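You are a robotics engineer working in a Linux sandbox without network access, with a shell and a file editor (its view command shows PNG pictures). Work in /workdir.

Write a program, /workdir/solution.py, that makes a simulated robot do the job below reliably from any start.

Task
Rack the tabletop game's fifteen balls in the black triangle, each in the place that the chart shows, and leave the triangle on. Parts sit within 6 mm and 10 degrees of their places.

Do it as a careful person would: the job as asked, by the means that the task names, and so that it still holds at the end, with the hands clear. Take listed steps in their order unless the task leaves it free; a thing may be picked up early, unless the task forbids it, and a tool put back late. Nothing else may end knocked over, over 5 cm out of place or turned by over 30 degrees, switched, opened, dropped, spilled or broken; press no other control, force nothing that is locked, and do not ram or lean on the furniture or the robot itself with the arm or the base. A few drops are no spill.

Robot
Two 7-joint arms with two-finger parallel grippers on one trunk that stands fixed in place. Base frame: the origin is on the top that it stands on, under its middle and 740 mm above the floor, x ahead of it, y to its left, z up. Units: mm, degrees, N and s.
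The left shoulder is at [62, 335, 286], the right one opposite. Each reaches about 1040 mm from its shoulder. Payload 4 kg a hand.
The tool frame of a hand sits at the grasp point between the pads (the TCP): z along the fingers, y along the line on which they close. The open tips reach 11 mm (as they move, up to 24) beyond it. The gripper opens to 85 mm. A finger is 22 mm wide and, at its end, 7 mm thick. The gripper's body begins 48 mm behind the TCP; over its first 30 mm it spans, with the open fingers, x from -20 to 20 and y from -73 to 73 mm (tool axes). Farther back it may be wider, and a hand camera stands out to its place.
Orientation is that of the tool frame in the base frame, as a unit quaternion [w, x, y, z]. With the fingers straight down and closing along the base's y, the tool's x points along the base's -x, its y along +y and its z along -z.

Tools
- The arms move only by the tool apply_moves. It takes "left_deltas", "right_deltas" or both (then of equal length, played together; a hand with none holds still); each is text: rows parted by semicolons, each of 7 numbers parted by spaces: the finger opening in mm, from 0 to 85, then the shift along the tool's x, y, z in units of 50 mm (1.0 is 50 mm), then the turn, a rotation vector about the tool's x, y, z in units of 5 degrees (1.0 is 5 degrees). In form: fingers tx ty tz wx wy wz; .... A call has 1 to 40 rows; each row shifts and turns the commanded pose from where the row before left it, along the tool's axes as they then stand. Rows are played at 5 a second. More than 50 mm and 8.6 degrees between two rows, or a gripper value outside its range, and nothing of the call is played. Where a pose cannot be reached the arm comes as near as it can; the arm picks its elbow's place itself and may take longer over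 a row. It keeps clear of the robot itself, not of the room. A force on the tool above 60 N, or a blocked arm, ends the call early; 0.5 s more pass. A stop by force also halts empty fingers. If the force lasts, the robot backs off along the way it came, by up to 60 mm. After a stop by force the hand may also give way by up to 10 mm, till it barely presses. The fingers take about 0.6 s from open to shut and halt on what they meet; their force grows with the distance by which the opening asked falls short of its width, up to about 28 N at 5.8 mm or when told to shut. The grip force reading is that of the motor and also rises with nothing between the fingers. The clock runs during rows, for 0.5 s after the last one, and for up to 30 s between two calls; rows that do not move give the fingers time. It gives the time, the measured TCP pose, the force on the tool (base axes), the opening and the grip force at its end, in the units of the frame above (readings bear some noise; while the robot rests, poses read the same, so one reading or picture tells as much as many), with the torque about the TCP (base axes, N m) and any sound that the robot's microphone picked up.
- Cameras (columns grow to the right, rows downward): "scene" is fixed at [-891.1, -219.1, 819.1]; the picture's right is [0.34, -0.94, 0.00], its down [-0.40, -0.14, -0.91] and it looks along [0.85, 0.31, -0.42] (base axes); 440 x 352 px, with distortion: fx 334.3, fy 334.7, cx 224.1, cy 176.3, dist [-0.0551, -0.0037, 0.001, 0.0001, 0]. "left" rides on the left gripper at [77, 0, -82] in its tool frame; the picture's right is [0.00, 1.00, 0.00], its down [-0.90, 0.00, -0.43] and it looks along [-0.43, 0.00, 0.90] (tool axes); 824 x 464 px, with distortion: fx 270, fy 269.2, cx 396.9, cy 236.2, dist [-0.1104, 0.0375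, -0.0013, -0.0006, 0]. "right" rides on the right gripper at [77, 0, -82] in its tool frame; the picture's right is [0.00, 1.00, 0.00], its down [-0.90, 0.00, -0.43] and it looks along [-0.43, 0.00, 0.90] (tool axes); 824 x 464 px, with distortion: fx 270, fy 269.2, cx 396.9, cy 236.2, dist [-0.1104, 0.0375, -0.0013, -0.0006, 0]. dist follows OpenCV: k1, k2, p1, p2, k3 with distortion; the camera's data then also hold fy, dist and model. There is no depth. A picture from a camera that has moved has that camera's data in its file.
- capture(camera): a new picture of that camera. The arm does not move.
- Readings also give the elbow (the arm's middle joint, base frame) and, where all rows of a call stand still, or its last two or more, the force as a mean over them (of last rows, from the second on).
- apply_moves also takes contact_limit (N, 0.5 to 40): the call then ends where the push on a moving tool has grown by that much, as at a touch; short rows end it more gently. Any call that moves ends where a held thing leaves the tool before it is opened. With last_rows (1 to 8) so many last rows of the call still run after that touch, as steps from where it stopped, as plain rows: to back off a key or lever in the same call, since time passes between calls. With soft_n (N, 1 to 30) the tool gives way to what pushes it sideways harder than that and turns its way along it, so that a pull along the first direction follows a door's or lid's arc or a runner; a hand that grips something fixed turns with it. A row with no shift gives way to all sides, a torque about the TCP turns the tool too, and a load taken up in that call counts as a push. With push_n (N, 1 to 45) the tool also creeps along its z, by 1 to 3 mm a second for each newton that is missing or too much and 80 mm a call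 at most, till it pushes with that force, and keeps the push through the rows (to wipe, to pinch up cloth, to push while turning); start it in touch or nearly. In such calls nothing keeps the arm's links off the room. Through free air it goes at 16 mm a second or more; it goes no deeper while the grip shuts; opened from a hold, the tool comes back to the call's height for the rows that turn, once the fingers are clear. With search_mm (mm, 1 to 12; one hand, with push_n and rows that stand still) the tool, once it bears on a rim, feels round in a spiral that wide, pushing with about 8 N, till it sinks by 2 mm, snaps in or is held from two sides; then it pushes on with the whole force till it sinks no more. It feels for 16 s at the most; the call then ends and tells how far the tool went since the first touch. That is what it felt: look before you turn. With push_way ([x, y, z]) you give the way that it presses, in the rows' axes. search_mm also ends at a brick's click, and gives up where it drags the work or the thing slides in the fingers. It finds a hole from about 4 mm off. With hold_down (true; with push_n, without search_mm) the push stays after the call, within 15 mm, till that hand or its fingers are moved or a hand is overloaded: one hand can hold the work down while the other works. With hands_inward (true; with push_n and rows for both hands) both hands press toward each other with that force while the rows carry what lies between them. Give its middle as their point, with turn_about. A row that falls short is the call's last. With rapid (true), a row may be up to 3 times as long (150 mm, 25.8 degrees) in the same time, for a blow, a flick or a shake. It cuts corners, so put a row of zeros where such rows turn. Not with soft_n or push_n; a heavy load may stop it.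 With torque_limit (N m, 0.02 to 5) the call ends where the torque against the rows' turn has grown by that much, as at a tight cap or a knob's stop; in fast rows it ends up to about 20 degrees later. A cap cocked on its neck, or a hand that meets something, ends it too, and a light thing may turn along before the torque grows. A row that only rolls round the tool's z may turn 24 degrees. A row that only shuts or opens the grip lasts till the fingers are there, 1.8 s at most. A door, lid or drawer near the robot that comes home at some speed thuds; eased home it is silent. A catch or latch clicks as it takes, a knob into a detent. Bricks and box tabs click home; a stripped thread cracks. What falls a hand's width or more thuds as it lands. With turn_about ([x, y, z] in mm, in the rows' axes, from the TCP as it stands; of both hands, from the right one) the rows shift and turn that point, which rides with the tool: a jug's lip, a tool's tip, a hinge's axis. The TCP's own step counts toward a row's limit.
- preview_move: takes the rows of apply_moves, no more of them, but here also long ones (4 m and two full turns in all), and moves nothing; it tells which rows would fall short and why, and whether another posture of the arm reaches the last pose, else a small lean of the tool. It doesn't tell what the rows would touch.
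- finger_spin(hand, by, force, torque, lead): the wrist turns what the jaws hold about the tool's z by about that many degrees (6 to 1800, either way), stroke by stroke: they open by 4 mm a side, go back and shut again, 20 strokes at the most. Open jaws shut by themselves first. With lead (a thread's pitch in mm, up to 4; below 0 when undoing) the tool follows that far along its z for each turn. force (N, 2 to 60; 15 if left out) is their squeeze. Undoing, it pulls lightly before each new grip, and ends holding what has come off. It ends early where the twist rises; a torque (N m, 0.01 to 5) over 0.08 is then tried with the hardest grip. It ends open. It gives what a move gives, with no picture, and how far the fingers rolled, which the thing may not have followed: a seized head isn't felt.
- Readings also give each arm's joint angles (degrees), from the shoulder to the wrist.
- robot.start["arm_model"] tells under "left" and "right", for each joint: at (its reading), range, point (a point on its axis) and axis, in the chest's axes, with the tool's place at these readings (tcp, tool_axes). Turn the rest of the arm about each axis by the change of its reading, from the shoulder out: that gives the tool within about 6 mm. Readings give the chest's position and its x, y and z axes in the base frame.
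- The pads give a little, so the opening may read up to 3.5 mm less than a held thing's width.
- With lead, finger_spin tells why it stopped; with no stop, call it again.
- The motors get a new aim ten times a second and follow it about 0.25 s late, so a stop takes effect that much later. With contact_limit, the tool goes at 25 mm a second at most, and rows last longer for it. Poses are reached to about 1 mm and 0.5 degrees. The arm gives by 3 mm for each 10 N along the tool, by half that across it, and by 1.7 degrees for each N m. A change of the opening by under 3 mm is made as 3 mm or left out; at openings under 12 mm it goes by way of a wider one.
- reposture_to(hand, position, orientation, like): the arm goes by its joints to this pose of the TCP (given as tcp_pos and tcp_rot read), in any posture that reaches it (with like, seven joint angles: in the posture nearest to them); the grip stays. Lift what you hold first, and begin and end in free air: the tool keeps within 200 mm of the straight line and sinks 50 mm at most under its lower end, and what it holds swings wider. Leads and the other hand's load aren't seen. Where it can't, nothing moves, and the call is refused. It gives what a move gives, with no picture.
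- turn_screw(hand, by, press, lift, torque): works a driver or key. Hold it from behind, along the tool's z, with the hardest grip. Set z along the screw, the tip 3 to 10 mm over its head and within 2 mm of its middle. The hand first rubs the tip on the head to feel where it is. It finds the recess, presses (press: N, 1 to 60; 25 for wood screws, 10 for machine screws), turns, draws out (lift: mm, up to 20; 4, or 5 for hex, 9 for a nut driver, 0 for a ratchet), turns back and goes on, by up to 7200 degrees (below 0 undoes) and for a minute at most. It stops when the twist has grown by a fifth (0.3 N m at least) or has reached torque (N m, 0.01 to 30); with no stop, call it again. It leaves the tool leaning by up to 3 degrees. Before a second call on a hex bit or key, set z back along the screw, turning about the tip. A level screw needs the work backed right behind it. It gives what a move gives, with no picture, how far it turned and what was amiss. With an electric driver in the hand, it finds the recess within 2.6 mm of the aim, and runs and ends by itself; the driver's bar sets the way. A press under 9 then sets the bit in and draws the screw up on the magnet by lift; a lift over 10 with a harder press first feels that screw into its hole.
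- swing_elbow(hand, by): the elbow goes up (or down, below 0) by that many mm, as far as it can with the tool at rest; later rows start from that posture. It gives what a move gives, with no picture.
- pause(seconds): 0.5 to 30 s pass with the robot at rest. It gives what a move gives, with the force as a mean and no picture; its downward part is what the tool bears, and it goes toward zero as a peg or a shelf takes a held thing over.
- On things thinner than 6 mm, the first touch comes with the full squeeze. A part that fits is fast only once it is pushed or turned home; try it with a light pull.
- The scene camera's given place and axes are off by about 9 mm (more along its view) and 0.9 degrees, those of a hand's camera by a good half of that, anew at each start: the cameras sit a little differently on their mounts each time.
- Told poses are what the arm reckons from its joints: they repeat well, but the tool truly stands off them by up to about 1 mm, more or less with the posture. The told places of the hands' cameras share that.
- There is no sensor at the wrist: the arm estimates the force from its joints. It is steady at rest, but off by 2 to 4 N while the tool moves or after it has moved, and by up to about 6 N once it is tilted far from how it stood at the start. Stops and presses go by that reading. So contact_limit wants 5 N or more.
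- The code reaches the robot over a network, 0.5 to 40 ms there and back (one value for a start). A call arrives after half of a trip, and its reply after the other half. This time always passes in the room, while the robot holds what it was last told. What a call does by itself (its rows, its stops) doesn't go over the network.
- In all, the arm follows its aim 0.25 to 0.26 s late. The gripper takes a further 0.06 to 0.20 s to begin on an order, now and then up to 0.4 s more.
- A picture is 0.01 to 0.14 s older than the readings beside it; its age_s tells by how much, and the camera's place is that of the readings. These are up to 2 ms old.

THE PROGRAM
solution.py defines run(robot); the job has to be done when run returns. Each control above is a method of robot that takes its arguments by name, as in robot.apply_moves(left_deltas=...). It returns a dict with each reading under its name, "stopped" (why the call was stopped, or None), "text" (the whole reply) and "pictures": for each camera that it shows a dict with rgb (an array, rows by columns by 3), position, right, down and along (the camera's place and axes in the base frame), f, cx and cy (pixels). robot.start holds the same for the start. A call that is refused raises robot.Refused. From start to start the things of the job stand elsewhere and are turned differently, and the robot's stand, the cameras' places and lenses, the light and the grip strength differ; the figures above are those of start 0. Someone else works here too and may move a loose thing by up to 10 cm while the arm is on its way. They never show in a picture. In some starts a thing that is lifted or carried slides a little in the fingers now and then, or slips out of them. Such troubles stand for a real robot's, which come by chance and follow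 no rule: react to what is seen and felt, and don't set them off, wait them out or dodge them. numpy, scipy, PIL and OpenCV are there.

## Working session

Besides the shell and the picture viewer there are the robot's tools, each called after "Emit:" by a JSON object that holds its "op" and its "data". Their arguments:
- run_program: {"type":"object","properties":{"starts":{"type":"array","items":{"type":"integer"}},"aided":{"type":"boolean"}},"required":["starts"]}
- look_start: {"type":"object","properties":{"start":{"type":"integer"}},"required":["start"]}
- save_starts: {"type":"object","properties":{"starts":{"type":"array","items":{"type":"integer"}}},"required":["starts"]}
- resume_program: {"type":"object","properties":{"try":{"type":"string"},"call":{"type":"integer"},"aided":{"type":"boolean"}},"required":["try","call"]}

Start 0 reads:
clock: 0.0
left_tcp_pos: [453.6, 75.6, 373.1]
left_tcp_rot: [0.0, -0.001, 1.0, -0.001]
left_force: [0.0, 0.0, 0.0]
left_moment: [0.0, 0.0, 0.0]
left_width: 85.1
left_finger_force: 0.0
left_joint angles: [22.3, 22.6, -17.0, 67.0, 6.4, 91.2, 142.0]
left_elbow: [209.9, 274.0, 675.0]
right_tcp_pos: [483.9, -411.2, 331.9]
right_tcp_rot: [0.001, -0.001, 1.0, 0.0]
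right_force: [0.0, 0.0, 0.0]
right_moment: [0.0, 0.0, 0.0]
right_width: 85.1
right_finger_force: 0.1
right_joint angles: [34.3, 27.3, 72.4, 83.7, -25.9, 87.6, -142.8]
right_elbow: [229.1, -225.9, 657.1]
chest position: [-0.0, 0.1, 285.9]
chest axes: [[1.0, 0.0004, 0.0], [-0.0004, 1.0, 0.0], [0.0, 0.0, 1.0]]
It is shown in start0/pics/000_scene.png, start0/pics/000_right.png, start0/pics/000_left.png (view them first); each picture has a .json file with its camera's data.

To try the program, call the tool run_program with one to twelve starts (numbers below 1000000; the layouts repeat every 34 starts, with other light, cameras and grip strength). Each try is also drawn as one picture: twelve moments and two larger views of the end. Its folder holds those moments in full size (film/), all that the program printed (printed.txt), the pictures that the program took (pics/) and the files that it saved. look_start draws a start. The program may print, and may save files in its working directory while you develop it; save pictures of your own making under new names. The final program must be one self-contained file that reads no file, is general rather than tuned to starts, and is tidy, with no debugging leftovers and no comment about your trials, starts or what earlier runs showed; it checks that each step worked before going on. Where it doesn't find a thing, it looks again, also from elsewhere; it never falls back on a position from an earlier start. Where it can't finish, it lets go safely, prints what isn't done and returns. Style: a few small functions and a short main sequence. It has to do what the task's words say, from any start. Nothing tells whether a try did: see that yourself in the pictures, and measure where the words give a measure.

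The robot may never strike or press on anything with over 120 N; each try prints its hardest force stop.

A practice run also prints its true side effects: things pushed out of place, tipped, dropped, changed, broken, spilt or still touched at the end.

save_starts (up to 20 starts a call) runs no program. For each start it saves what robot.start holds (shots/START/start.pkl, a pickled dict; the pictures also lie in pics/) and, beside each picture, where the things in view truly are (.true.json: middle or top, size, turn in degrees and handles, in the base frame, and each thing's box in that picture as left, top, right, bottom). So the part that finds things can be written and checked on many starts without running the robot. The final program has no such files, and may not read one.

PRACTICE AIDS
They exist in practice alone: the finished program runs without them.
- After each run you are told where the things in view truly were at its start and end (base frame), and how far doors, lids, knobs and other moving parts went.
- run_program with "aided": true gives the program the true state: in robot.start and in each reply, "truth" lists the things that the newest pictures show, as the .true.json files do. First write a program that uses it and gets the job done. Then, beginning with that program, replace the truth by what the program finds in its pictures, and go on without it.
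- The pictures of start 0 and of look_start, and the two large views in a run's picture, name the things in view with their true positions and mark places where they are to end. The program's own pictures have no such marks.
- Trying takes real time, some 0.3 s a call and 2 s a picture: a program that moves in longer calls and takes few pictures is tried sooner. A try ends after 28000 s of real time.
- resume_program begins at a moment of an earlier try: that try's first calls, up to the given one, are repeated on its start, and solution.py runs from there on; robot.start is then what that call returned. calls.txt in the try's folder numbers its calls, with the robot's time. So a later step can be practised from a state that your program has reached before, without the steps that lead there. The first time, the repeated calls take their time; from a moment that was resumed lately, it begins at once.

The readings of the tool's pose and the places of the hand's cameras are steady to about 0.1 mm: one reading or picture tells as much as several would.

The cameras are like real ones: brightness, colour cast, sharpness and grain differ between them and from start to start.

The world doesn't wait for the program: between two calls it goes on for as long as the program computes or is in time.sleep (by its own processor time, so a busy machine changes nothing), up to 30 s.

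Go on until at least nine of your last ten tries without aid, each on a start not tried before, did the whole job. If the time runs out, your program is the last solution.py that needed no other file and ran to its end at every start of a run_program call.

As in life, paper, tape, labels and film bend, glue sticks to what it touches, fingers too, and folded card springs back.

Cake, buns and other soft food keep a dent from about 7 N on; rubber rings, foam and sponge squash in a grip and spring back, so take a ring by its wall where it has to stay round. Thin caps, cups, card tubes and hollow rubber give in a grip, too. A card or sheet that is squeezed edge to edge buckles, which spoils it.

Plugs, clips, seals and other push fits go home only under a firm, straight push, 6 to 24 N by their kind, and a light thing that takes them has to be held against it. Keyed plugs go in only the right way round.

```bash
cd /workdir; ls -laR . | head -50; for f in start0/pics/*.json; do echo $f; cat $f; echo; done; nproc; python3 -V
```

```text
.:
total 16
drwxr-xr-x  4 agent agent 4096 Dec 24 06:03 .
drwxr-xr-x 22 root  root  4096 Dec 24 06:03 ..
drwxr-xr-x  2 agent agent 4096 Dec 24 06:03 pics
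drwxr-xr-x  3 agent agent 4096 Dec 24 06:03 start0

./pics:
total 8
drwxr-xr-x 2 agent agent 4096 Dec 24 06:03 .
drwxr-xr-x 4 agent agent 4096 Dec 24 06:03 ..

./start0:
total 12
drwxr-xr-x 3 agent agent 4096 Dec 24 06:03 .
drwxr-xr-x 4 agent agent 4096 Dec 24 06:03 ..
drwxr-xr-x 2 agent agent 4096 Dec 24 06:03 pics

./start0/pics:
total 1268
drwxr-xr-x 2 agent agent   4096 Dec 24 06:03 .
drwxr-xr-x 3 agent agent   4096 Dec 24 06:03 ..
-rw-r--r-- 1 agent agent    273 Jan  1  1970 000_left.json
-rw-r--r-- 1 agent agent 539752 Jan  1  1970 000_left.png
-rw-r--r-- 1 agent agent    274 Jan  1  1970 000_right.json
-rw-r--r-- 1 agent agent 510748 Jan  1  1970 000_right.png
-rw-r--r-- 1 agent agent    273 Jan  1  1970 000_scene.json
-rw-r--r-- 1 agent agent 224819 Jan  1  1970 000_scene.png
start0/pics/000_left.json
{"position": [376.6, 75.0, 454.5], "right": [-0.0004, 1.0, -0.0016], "down": [0.9032, 0.0011, 0.4293], "along": [0.4293, -0.0012, -0.9032], "f": 270.0, "cx": 396.9, "cy": 236.2, "fy": 269.2, "dist": [-0.1104, 0.0375, -0.0013, -0.0006, 0], "model": "radial", "age_s": 0.029}
start0/pics/000_right.json
{"position": [407.5, -411.2, 413.5], "right": [-0.001, 1.0, -0.0011], "down": [0.9024, 0.0014, 0.4309], "along": [0.4309, -0.0005, -0.9024], "f": 270.0, "cx": 396.9, "cy": 236.2, "fy": 269.2, "dist": [-0.1104, 0.0375, -0.0013, -0.0006, 0], "model": "radial", "age_s": 0.032}
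start0/pics/000_scene.json
{"position": [-891.1, -219.1, 819.1], "right": [0.3424, -0.9395, 0.0], "down": [-0.3978, -0.145, -0.906], "along": [0.8512, 0.3102, -0.4234], "f": 334.3, "cx": 224.1, "cy": 176.3, "fy": 334.7, "dist": [-0.0551, -0.0037, 0.001, 0.0001, 0], "model": "radial", "age_s": 0.037}
2
Python 3.13.15
```

View /workdir/start0/pics/000_scene.png

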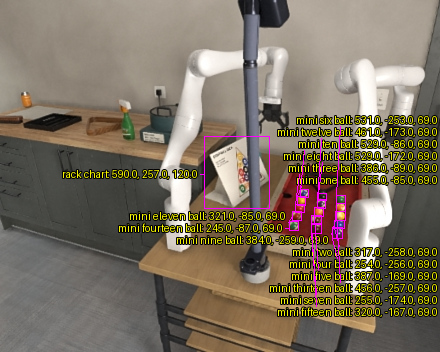

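View /workdir/start0/pics/000_right.png

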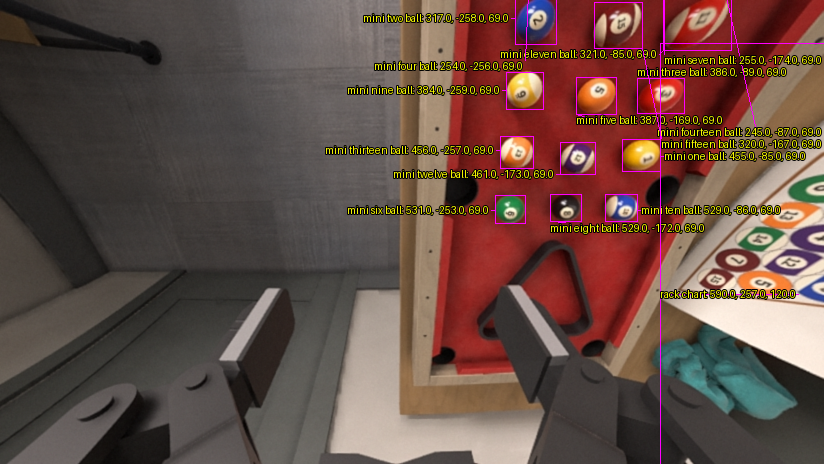

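View /workdir/start0/pics/000_left.png

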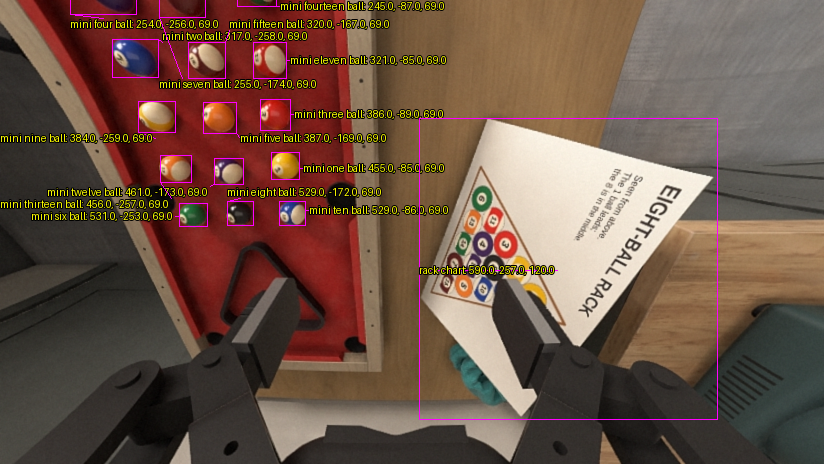

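Emit:
{"op": "save_starts", "data": {"starts": [0,1,2,3,4,5,6,7,8,9,10,11,12,13,14,15,16,17,18,19]}}

```text
shots/0: start.pkl, pics/000_scene.true.json, pics/000_right.true.json, pics/000_left.true.json
shots/1: start.pkl, pics/000_scene.true.json, pics/000_right.true.json, pics/000_left.true.json
shots/2: start.pkl, pics/000_scene.true.json, pics/000_right.true.json, pics/000_left.true.json
shots/3: start.pkl, pics/000_scene.true.json, pics/000_right.true.json, pics/000_left.true.json
shots/4: start.pkl, pics/000_scene.true.json, pics/000_right.true.json, pics/000_left.true.json
shots/5: start.pkl, pics/000_scene.true.json, pics/000_right.true.json, pics/000_left.true.json
shots/6: start.pkl, pics/000_scene.true.json, pics/000_right.true.json, pics/000_left.true.json
shots/7: start.pkl, pics/000_scene.true.json, pics/000_right.true.json, pics/000_left.true.json
shots/8: start.pkl, pics/000_scene.true.json, pics/000_right.true.json, pics/000_left.true.json
shots/9: start.pkl, pics/000_scene.true.json, pics/000_right.true.json, pics/000_left.true.json
shots/10: start.pkl, pics/000_scene.true.json, pics/000_right.true.json, pics/000_left.true.json
shots/11: start.pkl, pics/000_scene.true.json, pics/000_right.true.json, pics/000_left.true.json
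shots/12: start.pkl, pics/000_scene.true.json, pics/000_right.true.json, pics/000_left.true.json
shots/13: start.pkl, pics/000_scene.true.json, pics/000_right.true.json, pics/000_left.true.json
shots/14: start.pkl, pics/000_scene.true.json, pics/000_right.true.json, pics/000_left.true.json
shots/15: start.pkl, pics/000_scene.true.json, pics/000_right.true.json, pics/000_left.true.json
shots/16: start.pkl, pics/000_scene.true.json, pics/000_right.true.json, pics/000_left.true.json
shots/17: start.pkl, pics/000_scene.true.json, pics/000_right.true.json, pics/000_left.true.json
shots/18: start.pkl, pics/000_scene.true.json, pics/000_right.true.json, pics/000_left.true.json
shots/19: start.pkl, pics/000_scene.true.json, pics/000_right.true.json, pics/000_left.true.json
```

Emit:
{"op": "look_start", "data": {"start": 1}}

```text
clock: 0.0
left_tcp_pos: [448.2, 104.8, 326.4]
left_tcp_rot: [-0.001, -0.001, 1.0, 0.0]
left_force: [0.0, 0.0, 0.0]
left_moment: [0.0, 0.0, 0.0]
left_width: 85.2
left_finger_force: 0.1
left_joint angles: [12.5, 21.3, -26.1, 78.8, 9.2, 82.0, 141.6]
left_elbow: [207.9, 302.9, 679.0]
right_tcp_pos: [362.3, -283.0, 376.8]
right_tcp_rot: [0.0, 0.0, 1.0, 0.0]
right_force: [0.0, 0.0, 0.0]
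right_moment: [0.0, 0.0, 0.0]
right_width: 85.2
right_finger_force: 0.1
right_joint angles: [113.2, -29.3, 67.9, 96.3, 27.1, 95.0, 134.4]
right_elbow: [148.1, -511.0, 655.8]
chest position: [0.0, -0.1, 285.8]
chest axes: [[1.0, 0.0, 0.0], [0.0, 1.0, 0.0], [0.0, 0.0, 1.0]]
pictures: runs/002_start1/pics/000_scene.png, runs/002_start1/pics/000_right.png, runs/002_start1/pics/000_left.png
```

Emit:
{"op": "save_starts", "data": {"starts": [20,21,22,23,24,25,26,27,28,29,30,31,32,33]}}

```text
shots/20: start.pkl, pics/000_scene.true.json, pics/000_right.true.json, pics/000_left.true.json
shots/21: start.pkl, pics/000_scene.true.json, pics/000_right.true.json, pics/000_left.true.json
shots/22: start.pkl, pics/000_scene.true.json, pics/000_right.true.json, pics/000_left.true.json
shots/23: start.pkl, pics/000_scene.true.json, pics/000_right.true.json, pics/000_left.true.json
shots/24: start.pkl, pics/000_scene.true.json, pics/000_right.true.json, pics/000_left.true.json
shots/25: start.pkl, pics/000_scene.true.json, pics/000_right.true.json, pics/000_left.true.json
shots/26: start.pkl, pics/000_scene.true.json, pics/000_right.true.json, pics/000_left.true.json
shots/27: start.pkl, pics/000_scene.true.json, pics/000_right.true.json, pics/000_left.true.json
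shots/28: start.pkl, pics/000_scene.true.json, pics/000_right.true.json, pics/000_left.true.json
shots/29: start.pkl, pics/000_scene.true.json, pics/000_right.true.json, pics/000_left.true.json
shots/30: start.pkl, pics/000_scene.true.json, pics/000_right.true.json, pics/000_left.true.json
shots/31: start.pkl, pics/000_scene.true.json, pics/000_right.true.json, pics/000_left.true.json
shots/32: start.pkl, pics/000_scene.true.json, pics/000_right.true.json, pics/000_left.true.json
shots/33: start.pkl, pics/000_scene.true.json, pics/000_right.true.json, pics/000_left.true.json
```

```bash
cd /workdir; ls shots/0 shots/0/pics; cat shots/0/pics/000_scene.true.json; echo; cat shots/0/pics/000_left.true.json; python3 -c "
import pickle
d=pickle.load(open('shots/0/start.pkl','rb'))
for k,v in d.items():
    if k=='pictures':
        for c,p in v.items(): print(c,{a:(b if a!='rgb' else b.shape) for a,b in p.items()})
    else: print(k,':',v)
"
```

```text
shots/0:
pics
start.pkl

shots/0/pics:
000_left.json
000_left.png
000_left.true.json
000_right.json
000_right.png
000_right.true.json
000_scene.json
000_scene.png
000_scene.true.json
{"time_s": 0.0, "things": [{"name": "mini one ball", "centre": [455.0, -85.0, 69.0], "size": [38.0, 38.0, 38.0], "yaw": 26.0, "tilt": 73, "foot_top_z": [45.0, 93.0], "box": [297, 196, 305, 205]}, {"name": "mini nine ball", "centre": [384.0, -259.0, 69.0], "size": [38.0, 38.0, 38.0], "yaw": 32.0, "tilt": 53, "foot_top_z": [42.0, 96.0], "box": [335, 211, 345, 220]}, {"name": "mini two ball", "centre": [317.0, -258.0, 69.0], "size": [38.0, 38.0, 38.0], "yaw": 34.0, "tilt": 71, "foot_top_z": [45.0, 93.0], "box": [334, 220, 344, 228]}, {"name": "mini three ball", "centre": [386.0, -89.0, 69.0], "size": [38.0, 38.0, 38.0], "yaw": -9.0, "tilt": 60, "foot_top_z":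 [43.0, 95.0], "box": [295, 204, 304, 212]}, {"name": "mini eight ball", "centre": [529.0, -172.0, 69.0], "size": [38.0, 38.0, 38.0], "yaw": 17.0, "tilt": 66, "foot_top_z": [44.0, 94.0], "box": [318, 193, 326, 200]}, {"name": "mini ten ball", "centre": [529.0, -86.0, 69.0], "size": [38.0, 38.0, 38.0], "yaw": -3.0, "tilt": 67, "foot_top_z": [44.0, 94.0], "box": [300, 189, 308, 197]}, {"name": "mini eleven ball", "centre": [321.0, -85.0, 69.0], "size": [38.0, 38.0, 38.0], "yaw": -4.0, "tilt": 60, "foot_top_z": [43.0, 95.0], "box": [292, 211, 301, 220]}, {"name": "mini four ball", "centre": [254.0, -256.0, 69.0], "size": [38.0, 38.0, 38.0], "yaw": 5.0, "tilt": 54, "foot_top_z": [42.0, 96.0], "box": [332, 227, 342, 238]}, {"name": "mini twelve ball", "centre": [461.0, -173.0, 69.0], "size": [38.0, 38.0, 38.0], "yaw": -18.0, "tilt": 56, "foot_top_z": [43.0, 95.0], "box": [317, 199, 325, 208]}, {"name": "mini five ball", "centre": [387.0, -169.0, 69.0], "size": [38.0, 38.0, 38.0], "yaw": -29.0, "tilt": 57, "foot_top_z": [43.0, 95.0], "box": [314, 207, 323, 216]}, {"name": "mini six ball", "centre": [531.0, -253.0, 69.0], "size": [38.0, 38.0, 38.0], "yaw": -3.0, "tilt": 71, "foot_top_z": [45.0, 93.0], "box": [336, 195, 345, 203]}, {"name": "mini thirteen ball", "centre": [456.0, -257.0, 69.0], "size": [38.0, 38.0, 38.0], "yaw": -17.0, "tilt": 73, "foot_top_z": [45.0, 93.0], "box": [336, 203, 345, 211]}, {"name": "mini fourteen ball", "centre": [245.0, -87.0, 69.0], "size": [38.0, 38.0, 38.0], "yaw": -9.0, "tilt": 63, "foot_top_z": [43.0, 95.0], "box": [289, 221, 298, 230]}, {"name": "mini seven ball", "centre": [255.0, -174.0, 69.0], "size": [38.0, 38.0, 38.0], "yaw": -1.0, "tilt": 73, "foot_top_z": [45.0, 93.0], "box": [311, 223, 321, 233]}, {"name": "mini fifteen ball", "centre":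 [320.0, -167.0, 69.0], "size": [38.0, 38.0, 38.0], "yaw": 15.0, "tilt": 65, "foot_top_z": [44.0, 94.0], "box": [311, 215, 321, 224]}, {"name": "rack chart", "centre": [590.0, 257.0, 120.0], "size": [360.0, 178.0, 239.0], "yaw": -15.0, "tilt": 0, "foot_top_z": [0.0, 239.0], "box": [204, 136, 269, 208]}]}
{"time_s": 0.0, "things": [{"name": "mini one ball", "centre": [455.0, -85.0, 69.0], "size": [38.0, 38.0, 38.0], "yaw": 26.0, "tilt": 73, "foot_top_z": [45.0, 93.0], "box": [271, 152, 299, 179]}, {"name": "mini nine ball", "centre": [384.0, -259.0, 69.0], "size": [38.0, 38.0, 38.0], "yaw": 32.0, "tilt": 53, "foot_top_z": [42.0, 96.0], "box": [138, 101, 175, 132]}, {"name": "mini two ball", "centre": [317.0, -258.0, 69.0], "size": [38.0, 38.0, 38.0], "yaw": 34.0, "tilt": 71, "foot_top_z": [45.0, 93.0], "box": [112, 39, 158, 77]}, {"name": "mini three ball", "centre": [386.0, -89.0, 69.0], "size": [38.0, 38.0, 38.0], "yaw": -9.0, "tilt": 60, "foot_top_z": [43.0, 95.0], "box": [260, 99, 290, 130]}, {"name": "mini eight ball", "centre": [529.0, -172.0, 69.0], "size": [38.0, 38.0, 38.0], "yaw": 17.0, "tilt": 66, "foot_top_z": [44.0, 94.0], "box": [227, 201, 253, 225]}, {"name": "mini ten ball", "centre": [529.0, -86.0, 69.0], "size": [38.0, 38.0, 38.0], "yaw": -3.0, "tilt": 67, "foot_top_z": [44.0, 94.0], "box": [279, 201, 305, 225]}, {"name": "mini eleven ball", "centre": [321.0, -85.0, 69.0], "size": [38.0, 38.0, 38.0], "yaw": -4.0, "tilt": 60, "foot_top_z": [43.0, 95.0], "box": [253, 42, 286, 78]}, {"name": "mini four ball", "centre": [254.0, -256.0, 69.0], "size": [38.0, 38.0, 38.0], "yaw": 5.0, "tilt": 54, "foot_top_z": [42.0, 96.0], "box": [70, -46, 136, 14]}, {"name": "mini twelve ball", "centre": [461.0, -173.0, 69.0], "size": [38.0, 38.0, 38.0], "yaw": -18.0, "tilt":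 56, "foot_top_z": [43.0, 95.0], "box": [214, 158, 243, 184]}, {"name": "mini five ball", "centre": [387.0, -169.0, 69.0], "size": [38.0, 38.0, 38.0], "yaw": -29.0, "tilt": 57, "foot_top_z": [43.0, 95.0], "box": [203, 102, 236, 133]}, {"name": "mini six ball", "centre": [531.0, -253.0, 69.0], "size": [38.0, 38.0, 38.0], "yaw": -3.0, "tilt": 71, "foot_top_z": [45.0, 93.0], "box": [179, 203, 207, 226]}, {"name": "mini thirteen ball", "centre": [456.0, -257.0, 69.0], "size": [38.0, 38.0, 38.0], "yaw": -17.0, "tilt": 73, "foot_top_z": [45.0, 93.0], "box": [160, 155, 191, 182]}, {"name": "mini fourteen ball", "centre": [245.0, -87.0, 69.0], "size": [38.0, 38.0, 38.0], "yaw": -9.0, "tilt": 63, "foot_top_z": [43.0, 95.0], "box": [237, -40, 276, 6]}, {"name": "mini seven ball", "centre": [255.0, -174.0, 69.0], "size": [38.0, 38.0, 38.0], "yaw": -1.0, "tilt": 73, "foot_top_z": [45.0, 93.0], "box": [159, -32, 205, 17]}, {"name": "mini fifteen ball", "centre": [320.0, -167.0, 69.0], "size": [38.0, 38.0, 38.0], "yaw": 15.0, "tilt": 65, "foot_top_z": [44.0, 94.0], "box": [188, 42, 225, 78]}, {"name": "rack chart", "centre": [590.0, 257.0, 120.0], "size": [360.0, 178.0, 239.0], "yaw": -15.0, "tilt": 0, "foot_top_z": [0.0, 239.0], "box": [419, 118, 717, 419]}]}stopped : None
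text : clock: 0.0
left_tcp_pos: [453.6, 75.6, 373.1]
left_tcp_rot: [0.0, -0.001, 1.0, -0.001]
left_force: [0.0, 0.0, 0.0]
left_moment: [0.0, 0.0, 0.0]
left_width: 85.1
left_finger_force: 0.0
left_joint angles: [22.3, 22.6, -17.0, 67.0, 6.4, 91.2, 142.0]
left_elbow: [209.9, 274.0, 675.0]
right_tcp_pos: [483.9, -411.2, 331.9]
right_tcp_rot: [0.001, -0.001, 1.0, 0.0]
right_force: [0.0, 0.0, 0.0]
right_moment: [0.0, 0.0, 0.0]
right_width: 85.1
right_finger_force: 0.1
right_joint angles: [34.3, 27.3, 72.4, 83.7, -25.9, 87.6, -142.8]
right_elbow: [229.1, -225.9, 657.1]
chest position: [-0.0, 0.1, 285.9]
chest axes: [[1.0, 0.0004, 0.0], [-0.0004, 1.0, 0.0], [0.0, 0.0, 1.0]]
clock : 0.0
left_tcp_pos : [453.6, 75.6, 373.1]
left_tcp_rot : [0.0, -0.001, 1.0, -0.001]
left_force : [0.0, 0.0, 0.0]
left_moment : [0.0, 0.0, 0.0]
left_width : 85.1
left_finger_force : 0.0
left_joint angles : [22.3, 22.6, -17.0, 67.0, 6.4, 91.2, 142.0]
left_elbow : [209.9, 274.0, 675.0]
right_tcp_pos : [483.9, -411.2, 331.9]
right_tcp_rot : [0.001, -0.001, 1.0, 0.0]
right_force : [0.0, 0.0, 0.0]
right_moment : [0.0, 0.0, 0.0]
right_width : 85.1
right_finger_force : 0.1
right_joint angles : [34.3, 27.3, 72.4, 83.7, -25.9, 87.6, -142.8]
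right_elbow : [229.1, -225.9, 657.1]
chest position : [-0.0, 0.1, 285.9]
chest axes : [[1.0, 0.0004, 0.0], [-0.0004, 1.0, 0.0], [0.0, 0.0, 1.0]]
scene {'position': array([-891.1, -219.1,  819.1]), 'right': array([ 0.3424, -0.9395,  0.    ]), 'down': array([-0.3978, -0.145 , -0.906 ]), 'along': array([ 0.8512,  0.3102, -0.4234]), 'f': 334.3, 'cx': 224.1, 'cy': 176.3, 'fy': 334.7, 'dist': array([-0.0551, -0.0037,  0.001 ,  0.0001,  0.    ]), 'model': 'radial', 'age_s': 0.037, 'rgb': (352, 440, 3)}
right {'position': array([ 407.5, -411.2,  413.5]), 'right': array([-0.001 ,  1.    , -0.0011]), 'down': array([0.9024, 0.0014, 0.4309]), 'along': array([ 4.309e-01, -5.000e-04, -9.024e-01]), 'f': 270.0, 'cx': 396.9, 'cy': 236.2, 'fy': 269.2, 'dist': array([-0.1104,  0.0375, -0.0013, -0.0006,  0.    ]), 'model': 'radial', 'age_s': 0.032, 'rgb': (464, 824, 3)}
left {'position': array([376.6,  75. , 454.5]), 'right': array([-4.0e-04,  1.0e+00, -1.6e-03]), 'down': array([0.9032, 0.0011, 0.4293]), 'along': array([ 0.4293, -0.0012, -0.9032]), 'f': 270.0, 'cx': 396.9, 'cy': 236.2, 'fy': 269.2, 'dist': array([-0.1104,  0.0375, -0.0013, -0.0006,  0.    ]), 'model': 'radial', 'age_s': 0.029, 'rgb': (464, 824, 3)}
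arm_model : {'left': {'at': [22.34, 22.62, -17.03, 67.02, 6.4, 91.21, 141.96], 'range': [[-175.0, 175.0], [-126.0, 126.0], [-175.0, 175.0], [2.0, 145.0], [-175.0, 175.0], [-117.0, 117.0], [-175.0, 175.0]], 'point': [[60.0, 330.0, -128.3], [62.0, 335.0, 0.0], [139.3, 310.1, 194.2], [210.2, 274.4, 389.2], [370.6, 141.1, 394.4], [453.9, 75.8, 396.7], [453.8, 75.4, 229.3]], 'axis': [[0.0, 0.0, -1.0], [0.3801, 0.9249, 0.0], [0.3557, -0.1462, 0.9231], [0.6135, 0.7816, -0.1126], [0.788, -0.6154, 0.0219], [0.6155, 0.7881, -0.0012], [-0.0002, -0.0014, -1.0]], 'slides': [False, False, False, False, False, False, False], 'tcp': [453.8, 75.2, 87.2], 'tool_axes': [[-1.0, -0.0008, 0.0002], [-0.0008, 1.0, -0.0014], [-0.0002, -0.0014, -1.0]]}, 'right': {'at': [34.28, 27.28, 72.36, 83.69, -25.94, 87.6, -142.75], 'range': [[-175.0, 175.0], [-126.0, 126.0], [-175.0, 175.0], [2.0, 145.0], [-175.0, 175.0], [-117.0, 117.0], [-175.0, 175.0]], 'point': [[60.0, -330.0, -128.3], [63.0, -334.4, 0.0], [146.3, -285.4, 187.0], [229.3, -226.5, 371.2], [398.7, -347.6, 360.0], [483.1, -411.4, 355.8], [483.5, -411.4, 188.3]], 'axis': [[0.0, 0.0, 1.0], [-0.5633, 0.8263, 0.0], [-0.3787, -0.2581, -0.8888], [0.5292, 0.7274, -0.4368], [-0.7963, 0.6035, 0.0403], [0.604, 0.797, 0.0003], [-0.0015, 0.0008, 1.0]], 'slides': [False, False, False, False, False, False, False], 'tcp': [483.7, -411.5, 46.3], 'tool_axes': [[-1.0, -0.0015, -0.0015], [-0.0015, 1.0, -0.0008], [0.0015, -0.0008, -1.0]]}}
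```

View /workdir/runs/002_start1/pics/000_right.png

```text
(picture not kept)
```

View /workdir/runs/002_start1/pics/000_left.png

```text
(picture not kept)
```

```bash
cd /workdir; cat > tools_list.py <<'E'
import json,pickle,glob
for s in range(34):
    t={}
    for c in ['scene','left','right']:
        for th in json.load(open(f'shots/{s}/pics/000_{c}.true.json'))['things']: t[th['name']]=th
    d=pickle.load(open(f'shots/{s}/start.pkl','rb'))
    print(s,len(t),'L',d['left_tcp_pos'],'R',d['right_tcp_pos'], 'chest',d['chest position'])
    print('   ',[ (n.replace('mini ','').replace(' ball',''),[int(x) for x in v['centre']], v['yaw']) for n,v in t.items() if n in('mini one ball','mini four ball','mini ten ball','mini six ball') or 'ball' not in n])
E
python3 tools_list.py
python3 -c "
from PIL import Image
for k,rng in enumerate([range(0,12),range(12,24),range(24,34)]):
    im=Image.new('RGB',(618*3,348*4))
    for i,s in enumerate(rng):
        im.paste(Image.open(f'shots/{s}/pics/000_right.png').resize((618,348)),((i%3)*618,(i//3)*348))
    im.save(f'/tmp/r{k}.png')
    im=Image.new('RGB',(618*3,348*4))
    for i,s in enumerate(rng):
        im.paste(Image.open(f'shots/{s}/pics/000_left.png').resize((618,348)),((i%3)*618,(i//3)*348))
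    im.save(f'/tmp/l{k}.png')
    im=Image.new('RGB',(440*4,352*3))
    for i,s in enumerate(rng):
        im.paste(Image.open(f'shots/{s}/pics/000_scene.png'),((i%4)*440,(i//4)*352))
    im.save(f'/tmp/s{k}.png')
"
```

```text
0 16 L [453.6, 75.6, 373.1] R [483.9, -411.2, 331.9] chest [-0.0, 0.1, 285.9]
    [('one', [455, -85, 69], 26.0), ('ten', [529, -86, 69], -3.0), ('four', [254, -256, 69], 5.0), ('six', [531, -253, 69], -3.0), ('rack chart', [590, 257, 120], -15.0)]
1 16 L [448.2, 104.8, 326.4] R [362.3, -283.0, 376.8] chest [0.0, -0.1, 285.8]
    [('one', [505, -85, 69], 26.0), ('ten', [579, -86, 69], -4.0), ('four', [304, -256, 69], 5.0), ('six', [581, -253, 69], -3.0), ('rack chart', [671, 236, 120], -5.0)]
2 16 L [537.6, 80.6, 315.0] R [355.3, -291.5, 339.5] chest [0.0, -0.1, 285.9]
    [('one', [455, -85, 69], 26.0), ('ten', [529, -86, 69], -4.0), ('four', [254, -256, 69], 5.0), ('six', [531, -253, 69], -3.0), ('rack chart', [584, 246, 120], 17.0)]
3 16 L [367.0, 83.2, 369.0] R [457.8, -293.4, 359.9] chest [0.1, -0.0, 285.8]
    [('one', [455, -85, 69], 26.0), ('ten', [529, -86, 69], -3.0), ('four', [254, -256, 69], 5.0), ('six', [531, -253, 69], -3.0), ('tabletop pool game', [510, -165, 38], 0.0)]
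4 16 L [451.1, 90.0, 299.9] R [374.1, -267.5, 349.7] chest [-0.2, -0.0, 285.6]
    [('one', [455, -85, 69], 26.0), ('ten', [529, -86, 69], -4.0), ('four', [254, -256, 69], 5.0), ('six', [531, -253, 69], -3.0), ('rack chart', [552, 230, 120], -14.0)]
5 16 L [537.4, 77.5, 356.7] R [426.2, -396.2, 400.5] chest [0.0, -0.2, 285.8]
    [('one', [455, -85, 69], 26.0), ('ten', [529, -86, 69], -4.0), ('four', [254, -256, 69], 5.0), ('six', [531, -253, 69], -3.0), ('rack chart', [592, 255, 120], 7.0)]
6 16 L [538.2, 76.8, 312.9] R [337.9, -311.4, 388.2] chest [-0.2, 0.2, 285.7]
    [('one', [455, -85, 69], 26.0), ('ten', [529, -86, 69], -3.0), ('four', [254, -256, 69], 5.0), ('six', [531, -253, 69], -3.0), ('rack chart', [606, 241, 120], 18.0)]
7 16 L [369.5, 72.4, 398.9] R [500.9, -418.6, 329.6] chest [-0.1, 0.0, 285.9]
    [('one', [455, -85, 69], 26.0), ('ten', [529, -86, 69], -3.0), ('four', [254, -256, 69], 5.0), ('six', [531, -253, 69], -3.0), ('tabletop pool game', [510, -165, 38], 0.0)]
8 16 L [539.9, 58.5, 332.9] R [383.7, -254.4, 378.9] chest [-0.0, -0.1, 285.9]
    [('one', [455, -85, 69], 26.0), ('ten', [529, -86, 69], -3.0), ('four', [254, -256, 69], 5.0), ('six', [531, -253, 69], -3.0), ('rack chart', [579, 256, 120], -4.0)]
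9 16 L [541.2, 47.4, 336.0] R [363.8, -281.2, 387.7] chest [-0.1, 0.1, 285.6]
    [('one', [455, -85, 69], 26.0), ('ten', [529, -86, 69], -4.0), ('four', [254, -256, 69], 5.0), ('six', [531, -253, 69], -3.0), ('rack chart', [562, 206, 120], -16.0)]
10 16 L [369.3, 68.0, 386.6] R [354.7, -292.7, 368.6] chest [-0.1, -0.1, 285.9]
    [('one', [505, -85, 69], 26.0), ('ten', [579, -86, 69], -4.0), ('four', [304, -256, 69], 5.0), ('six', [581, -253, 69], -3.0), ('tabletop pool game', [560, -165, 38], 0.0)]
11 16 L [449.7, 95.6, 307.7] R [454.9, -297.4, 313.5] chest [-0.1, 0.0, 286.0]
    [('one', [505, -85, 69], 26.0), ('ten', [579, -86, 69], -3.0), ('four', [304, -256, 69], 5.0), ('six', [581, -253, 69], -3.0), ('tabletop pool game', [560, -165, 38], 0.0)]
12 16 L [452.3, 83.6, 298.3] R [415.2, -350.4, 315.1] chest [-0.0, -0.0, 285.6]
    [('one', [455, -85, 69], 26.0), ('ten', [529, -86, 69], -3.0), ('four', [254, -256, 69], 5.0), ('six', [531, -253, 69], -3.0), ('rack chart', [510, 232, 120], 8.0)]
13 16 L [459.3, 24.6, 374.0] R [483.4, -439.5, 357.6] chest [-0.0, -0.1, 285.8]
    [('one', [455, -85, 69], 26.0), ('ten', [529, -86, 69], -3.0), ('four', [254, -256, 69], 5.0), ('six', [531, -253, 69], -3.0), ('rack chart', [607, 213, 120], -6.0)]
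14 16 L [542.1, 31.9, 321.8] R [446.2, -310.1, 316.4] chest [0.0, -0.1, 285.7]
    [('one', [455, -85, 69], 26.0), ('ten', [529, -86, 69], -3.0), ('four', [254, -256, 69], 5.0), ('six', [531, -253, 69], -3.0), ('tabletop pool game', [510, -165, 38], 0.0)]
15 16 L [454.3, 70.7, 381.3] R [381.7, -256.6, 388.5] chest [-0.1, -0.0, 285.8]
    [('one', [455, -85, 69], 26.0), ('ten', [529, -86, 69], -3.0), ('four', [254, -256, 69], 5.0), ('six', [531, -253, 69], -3.0), ('rack chart', [594, 220, 120], 2.0)]
16 16 L [542.7, 35.7, 334.1] R [495.4, -410.7, 336.5] chest [0.1, 0.1, 285.8]
    [('one', [505, -85, 69], 26.0), ('ten', [579, -86, 69], -3.0), ('four', [304, -256, 69], 5.0), ('six', [581, -253, 69], -3.0), ('rack chart', [630, 211, 120], -15.0)]
17 16 L [539.1, 68.2, 305.7] R [371.4, -271.5, 324.6] chest [0.1, -0.1, 285.8]
    [('one', [455, -85, 69], 26.0), ('ten', [529, -86, 69], -4.0), ('four', [254, -256, 69], 5.0), ('six', [531, -253, 69], -3.0), ('rack chart', [600, 210, 120], -10.0)]
18 16 L [457.0, 47.7, 391.1] R [353.1, -294.0, 388.1] chest [0.1, -0.0, 285.9]
    [('one', [455, -85, 69], 26.0), ('ten', [529, -86, 69], -4.0), ('four', [254, -256, 69], 5.0), ('six', [531, -253, 69], -3.0), ('rack chart', [583, 217, 120], 16.0)]
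19 16 L [453.0, 79.2, 375.8] R [306.7, -217.8, 402.6] chest [0.1, 0.1, 286.0]
    [('one', [455, -85, 69], 26.0), ('ten', [529, -86, 69], -3.0), ('four', [254, -256, 69], 5.0), ('six', [531, -253, 69], -3.0), ('rack chart', [592, 212, 120], -19.0)]
20 16 L [368.9, 73.5, 403.1] R [480.2, -432.6, 362.3] chest [0.2, -0.0, 285.9]
    [('one', [455, -85, 69], 26.0), ('ten', [529, -86, 69], -3.0), ('four', [254, -256, 69], 5.0), ('six', [531, -253, 69], -3.0), ('rack chart', [520, 258, 120], -9.0)]
21 16 L [455.8, 62.3, 399.6] R [519.3, -362.1, 309.8] chest [0.0, -0.0, 285.8]
    [('one', [455, -85, 69], 26.0), ('ten', [529, -86, 69], -4.0), ('four', [254, -256, 69], 5.0), ('six', [531, -253, 69], -3.0), ('tabletop pool game', [510, -165, 38], 0.0)]
22 16 L [543.4, 20.7, 295.7] R [372.0, -269.5, 364.4] chest [-0.0, 0.0, 285.9]
    [('one', [455, -85, 69], 26.0), ('ten', [529, -86, 69], -4.0), ('four', [254, -256, 69], 5.0), ('six', [531, -253, 69], -3.0), ('rack chart', [541, 212, 120], -18.0)]
23 16 L [369.1, 73.6, 366.5] R [456.4, -394.3, 329.7] chest [0.1, 0.0, 285.7]
    [('one', [455, -85, 69], 26.0), ('ten', [529, -86, 69], -3.0), ('four', [254, -256, 69], 5.0), ('six', [531, -253, 69], -3.0), ('tabletop pool game', [510, -165, 38], 0.0)]
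24 16 L [538.7, 71.1, 331.4] R [360.4, -285.5, 396.2] chest [0.1, 0.2, 285.6]
    [('one', [455, -85, 69], 26.0), ('ten', [529, -86, 69], -4.0), ('four', [254, -256, 69], 5.0), ('six', [531, -253, 69], -3.0), ('rack chart', [514, 228, 120], 23.0)]
25 16 L [454.0, 71.4, 369.9] R [358.3, -287.6, 381.2] chest [0.1, 0.1, 285.8]
    [('one', [455, -85, 69], 26.0), ('ten', [529, -86, 69], -4.0), ('four', [254, -256, 69], 5.0), ('six', [531, -253, 69], -3.0), ('rack chart', [545, 219, 120], 12.0)]
26 16 L [458.6, 18.9, 381.0] R [455.8, -296.3, 313.7] chest [-0.1, 0.0, 285.6]
    [('one', [455, -85, 69], 26.0), ('ten', [529, -86, 69], -3.0), ('four', [254, -256, 69], 5.0), ('six', [531, -253, 69], -3.0), ('tabletop pool game', [510, -165, 38], 0.0)]
27 16 L [543.1, 24.7, 334.6] R [366.1, -278.4, 379.4] chest [0.0, -0.1, 285.7]
    [('one', [455, -85, 69], 26.0), ('ten', [529, -86, 69], -4.0), ('four', [254, -256, 69], 5.0), ('six', [531, -253, 69], -3.0), ('rack chart', [605, 211, 120], 9.0)]
28 16 L [456.5, 56.2, 380.0] R [489.4, -362.7, 303.0] chest [0.1, -0.3, 285.7]
    [('one', [505, -85, 69], 26.0), ('ten', [579, -86, 69], -3.0), ('four', [304, -256, 69], 5.0), ('six', [581, -253, 69], -3.0), ('tabletop pool game', [560, -165, 38], 0.0)]
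29 16 L [541.1, 45.8, 333.7] R [437.3, -322.3, 305.5] chest [0.1, -0.1, 285.8]
    [('one', [455, -85, 69], 26.0), ('ten', [529, -86, 69], -3.0), ('four', [254, -256, 69], 5.0), ('six', [531, -253, 69], -3.0), ('rack chart', [624, 202, 120], 1.0)]
30 16 L [458.3, 33.9, 390.1] R [433.1, -328.5, 297.0] chest [-0.2, -0.1, 285.7]
    [('one', [455, -85, 69], 26.0), ('ten', [529, -86, 69], -3.0), ('four', [254, -256, 69], 5.0), ('six', [531, -253, 69], -3.0), ('tabletop pool game', [510, -165, 38], 0.0)]
31 16 L [457.1, 46.0, 366.0] R [367.4, -276.0, 358.1] chest [-0.1, -0.0, 285.7]
    [('one', [505, -85, 69], 26.0), ('ten', [579, -86, 69], -3.0), ('four', [304, -256, 69], 5.0), ('six', [581, -253, 69], -3.0), ('rack chart', [594, 257, 120], -20.0)]
32 16 L [459.6, 23.7, 390.0] R [346.5, -302.1, 365.2] chest [0.0, 0.1, 286.0]
    [('one', [455, -85, 69], 26.0), ('ten', [529, -86, 69], -4.0), ('four', [254, -256, 69], 5.0), ('six', [531, -253, 69], -3.0), ('rack chart', [534, 235, 120], -24.0)]
33 16 L [367.6, 81.3, 400.2] R [429.3, -333.9, 317.5] chest [0.0, 0.0, 285.9]
    [('one', [455, -85, 69], 26.0), ('ten', [529, -86, 69], -3.0), ('four', [254, -256, 69], 5.0), ('six', [531, -253, 69], -3.0), ('tabletop pool game', [510, -165, 38], 0.0)]
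```

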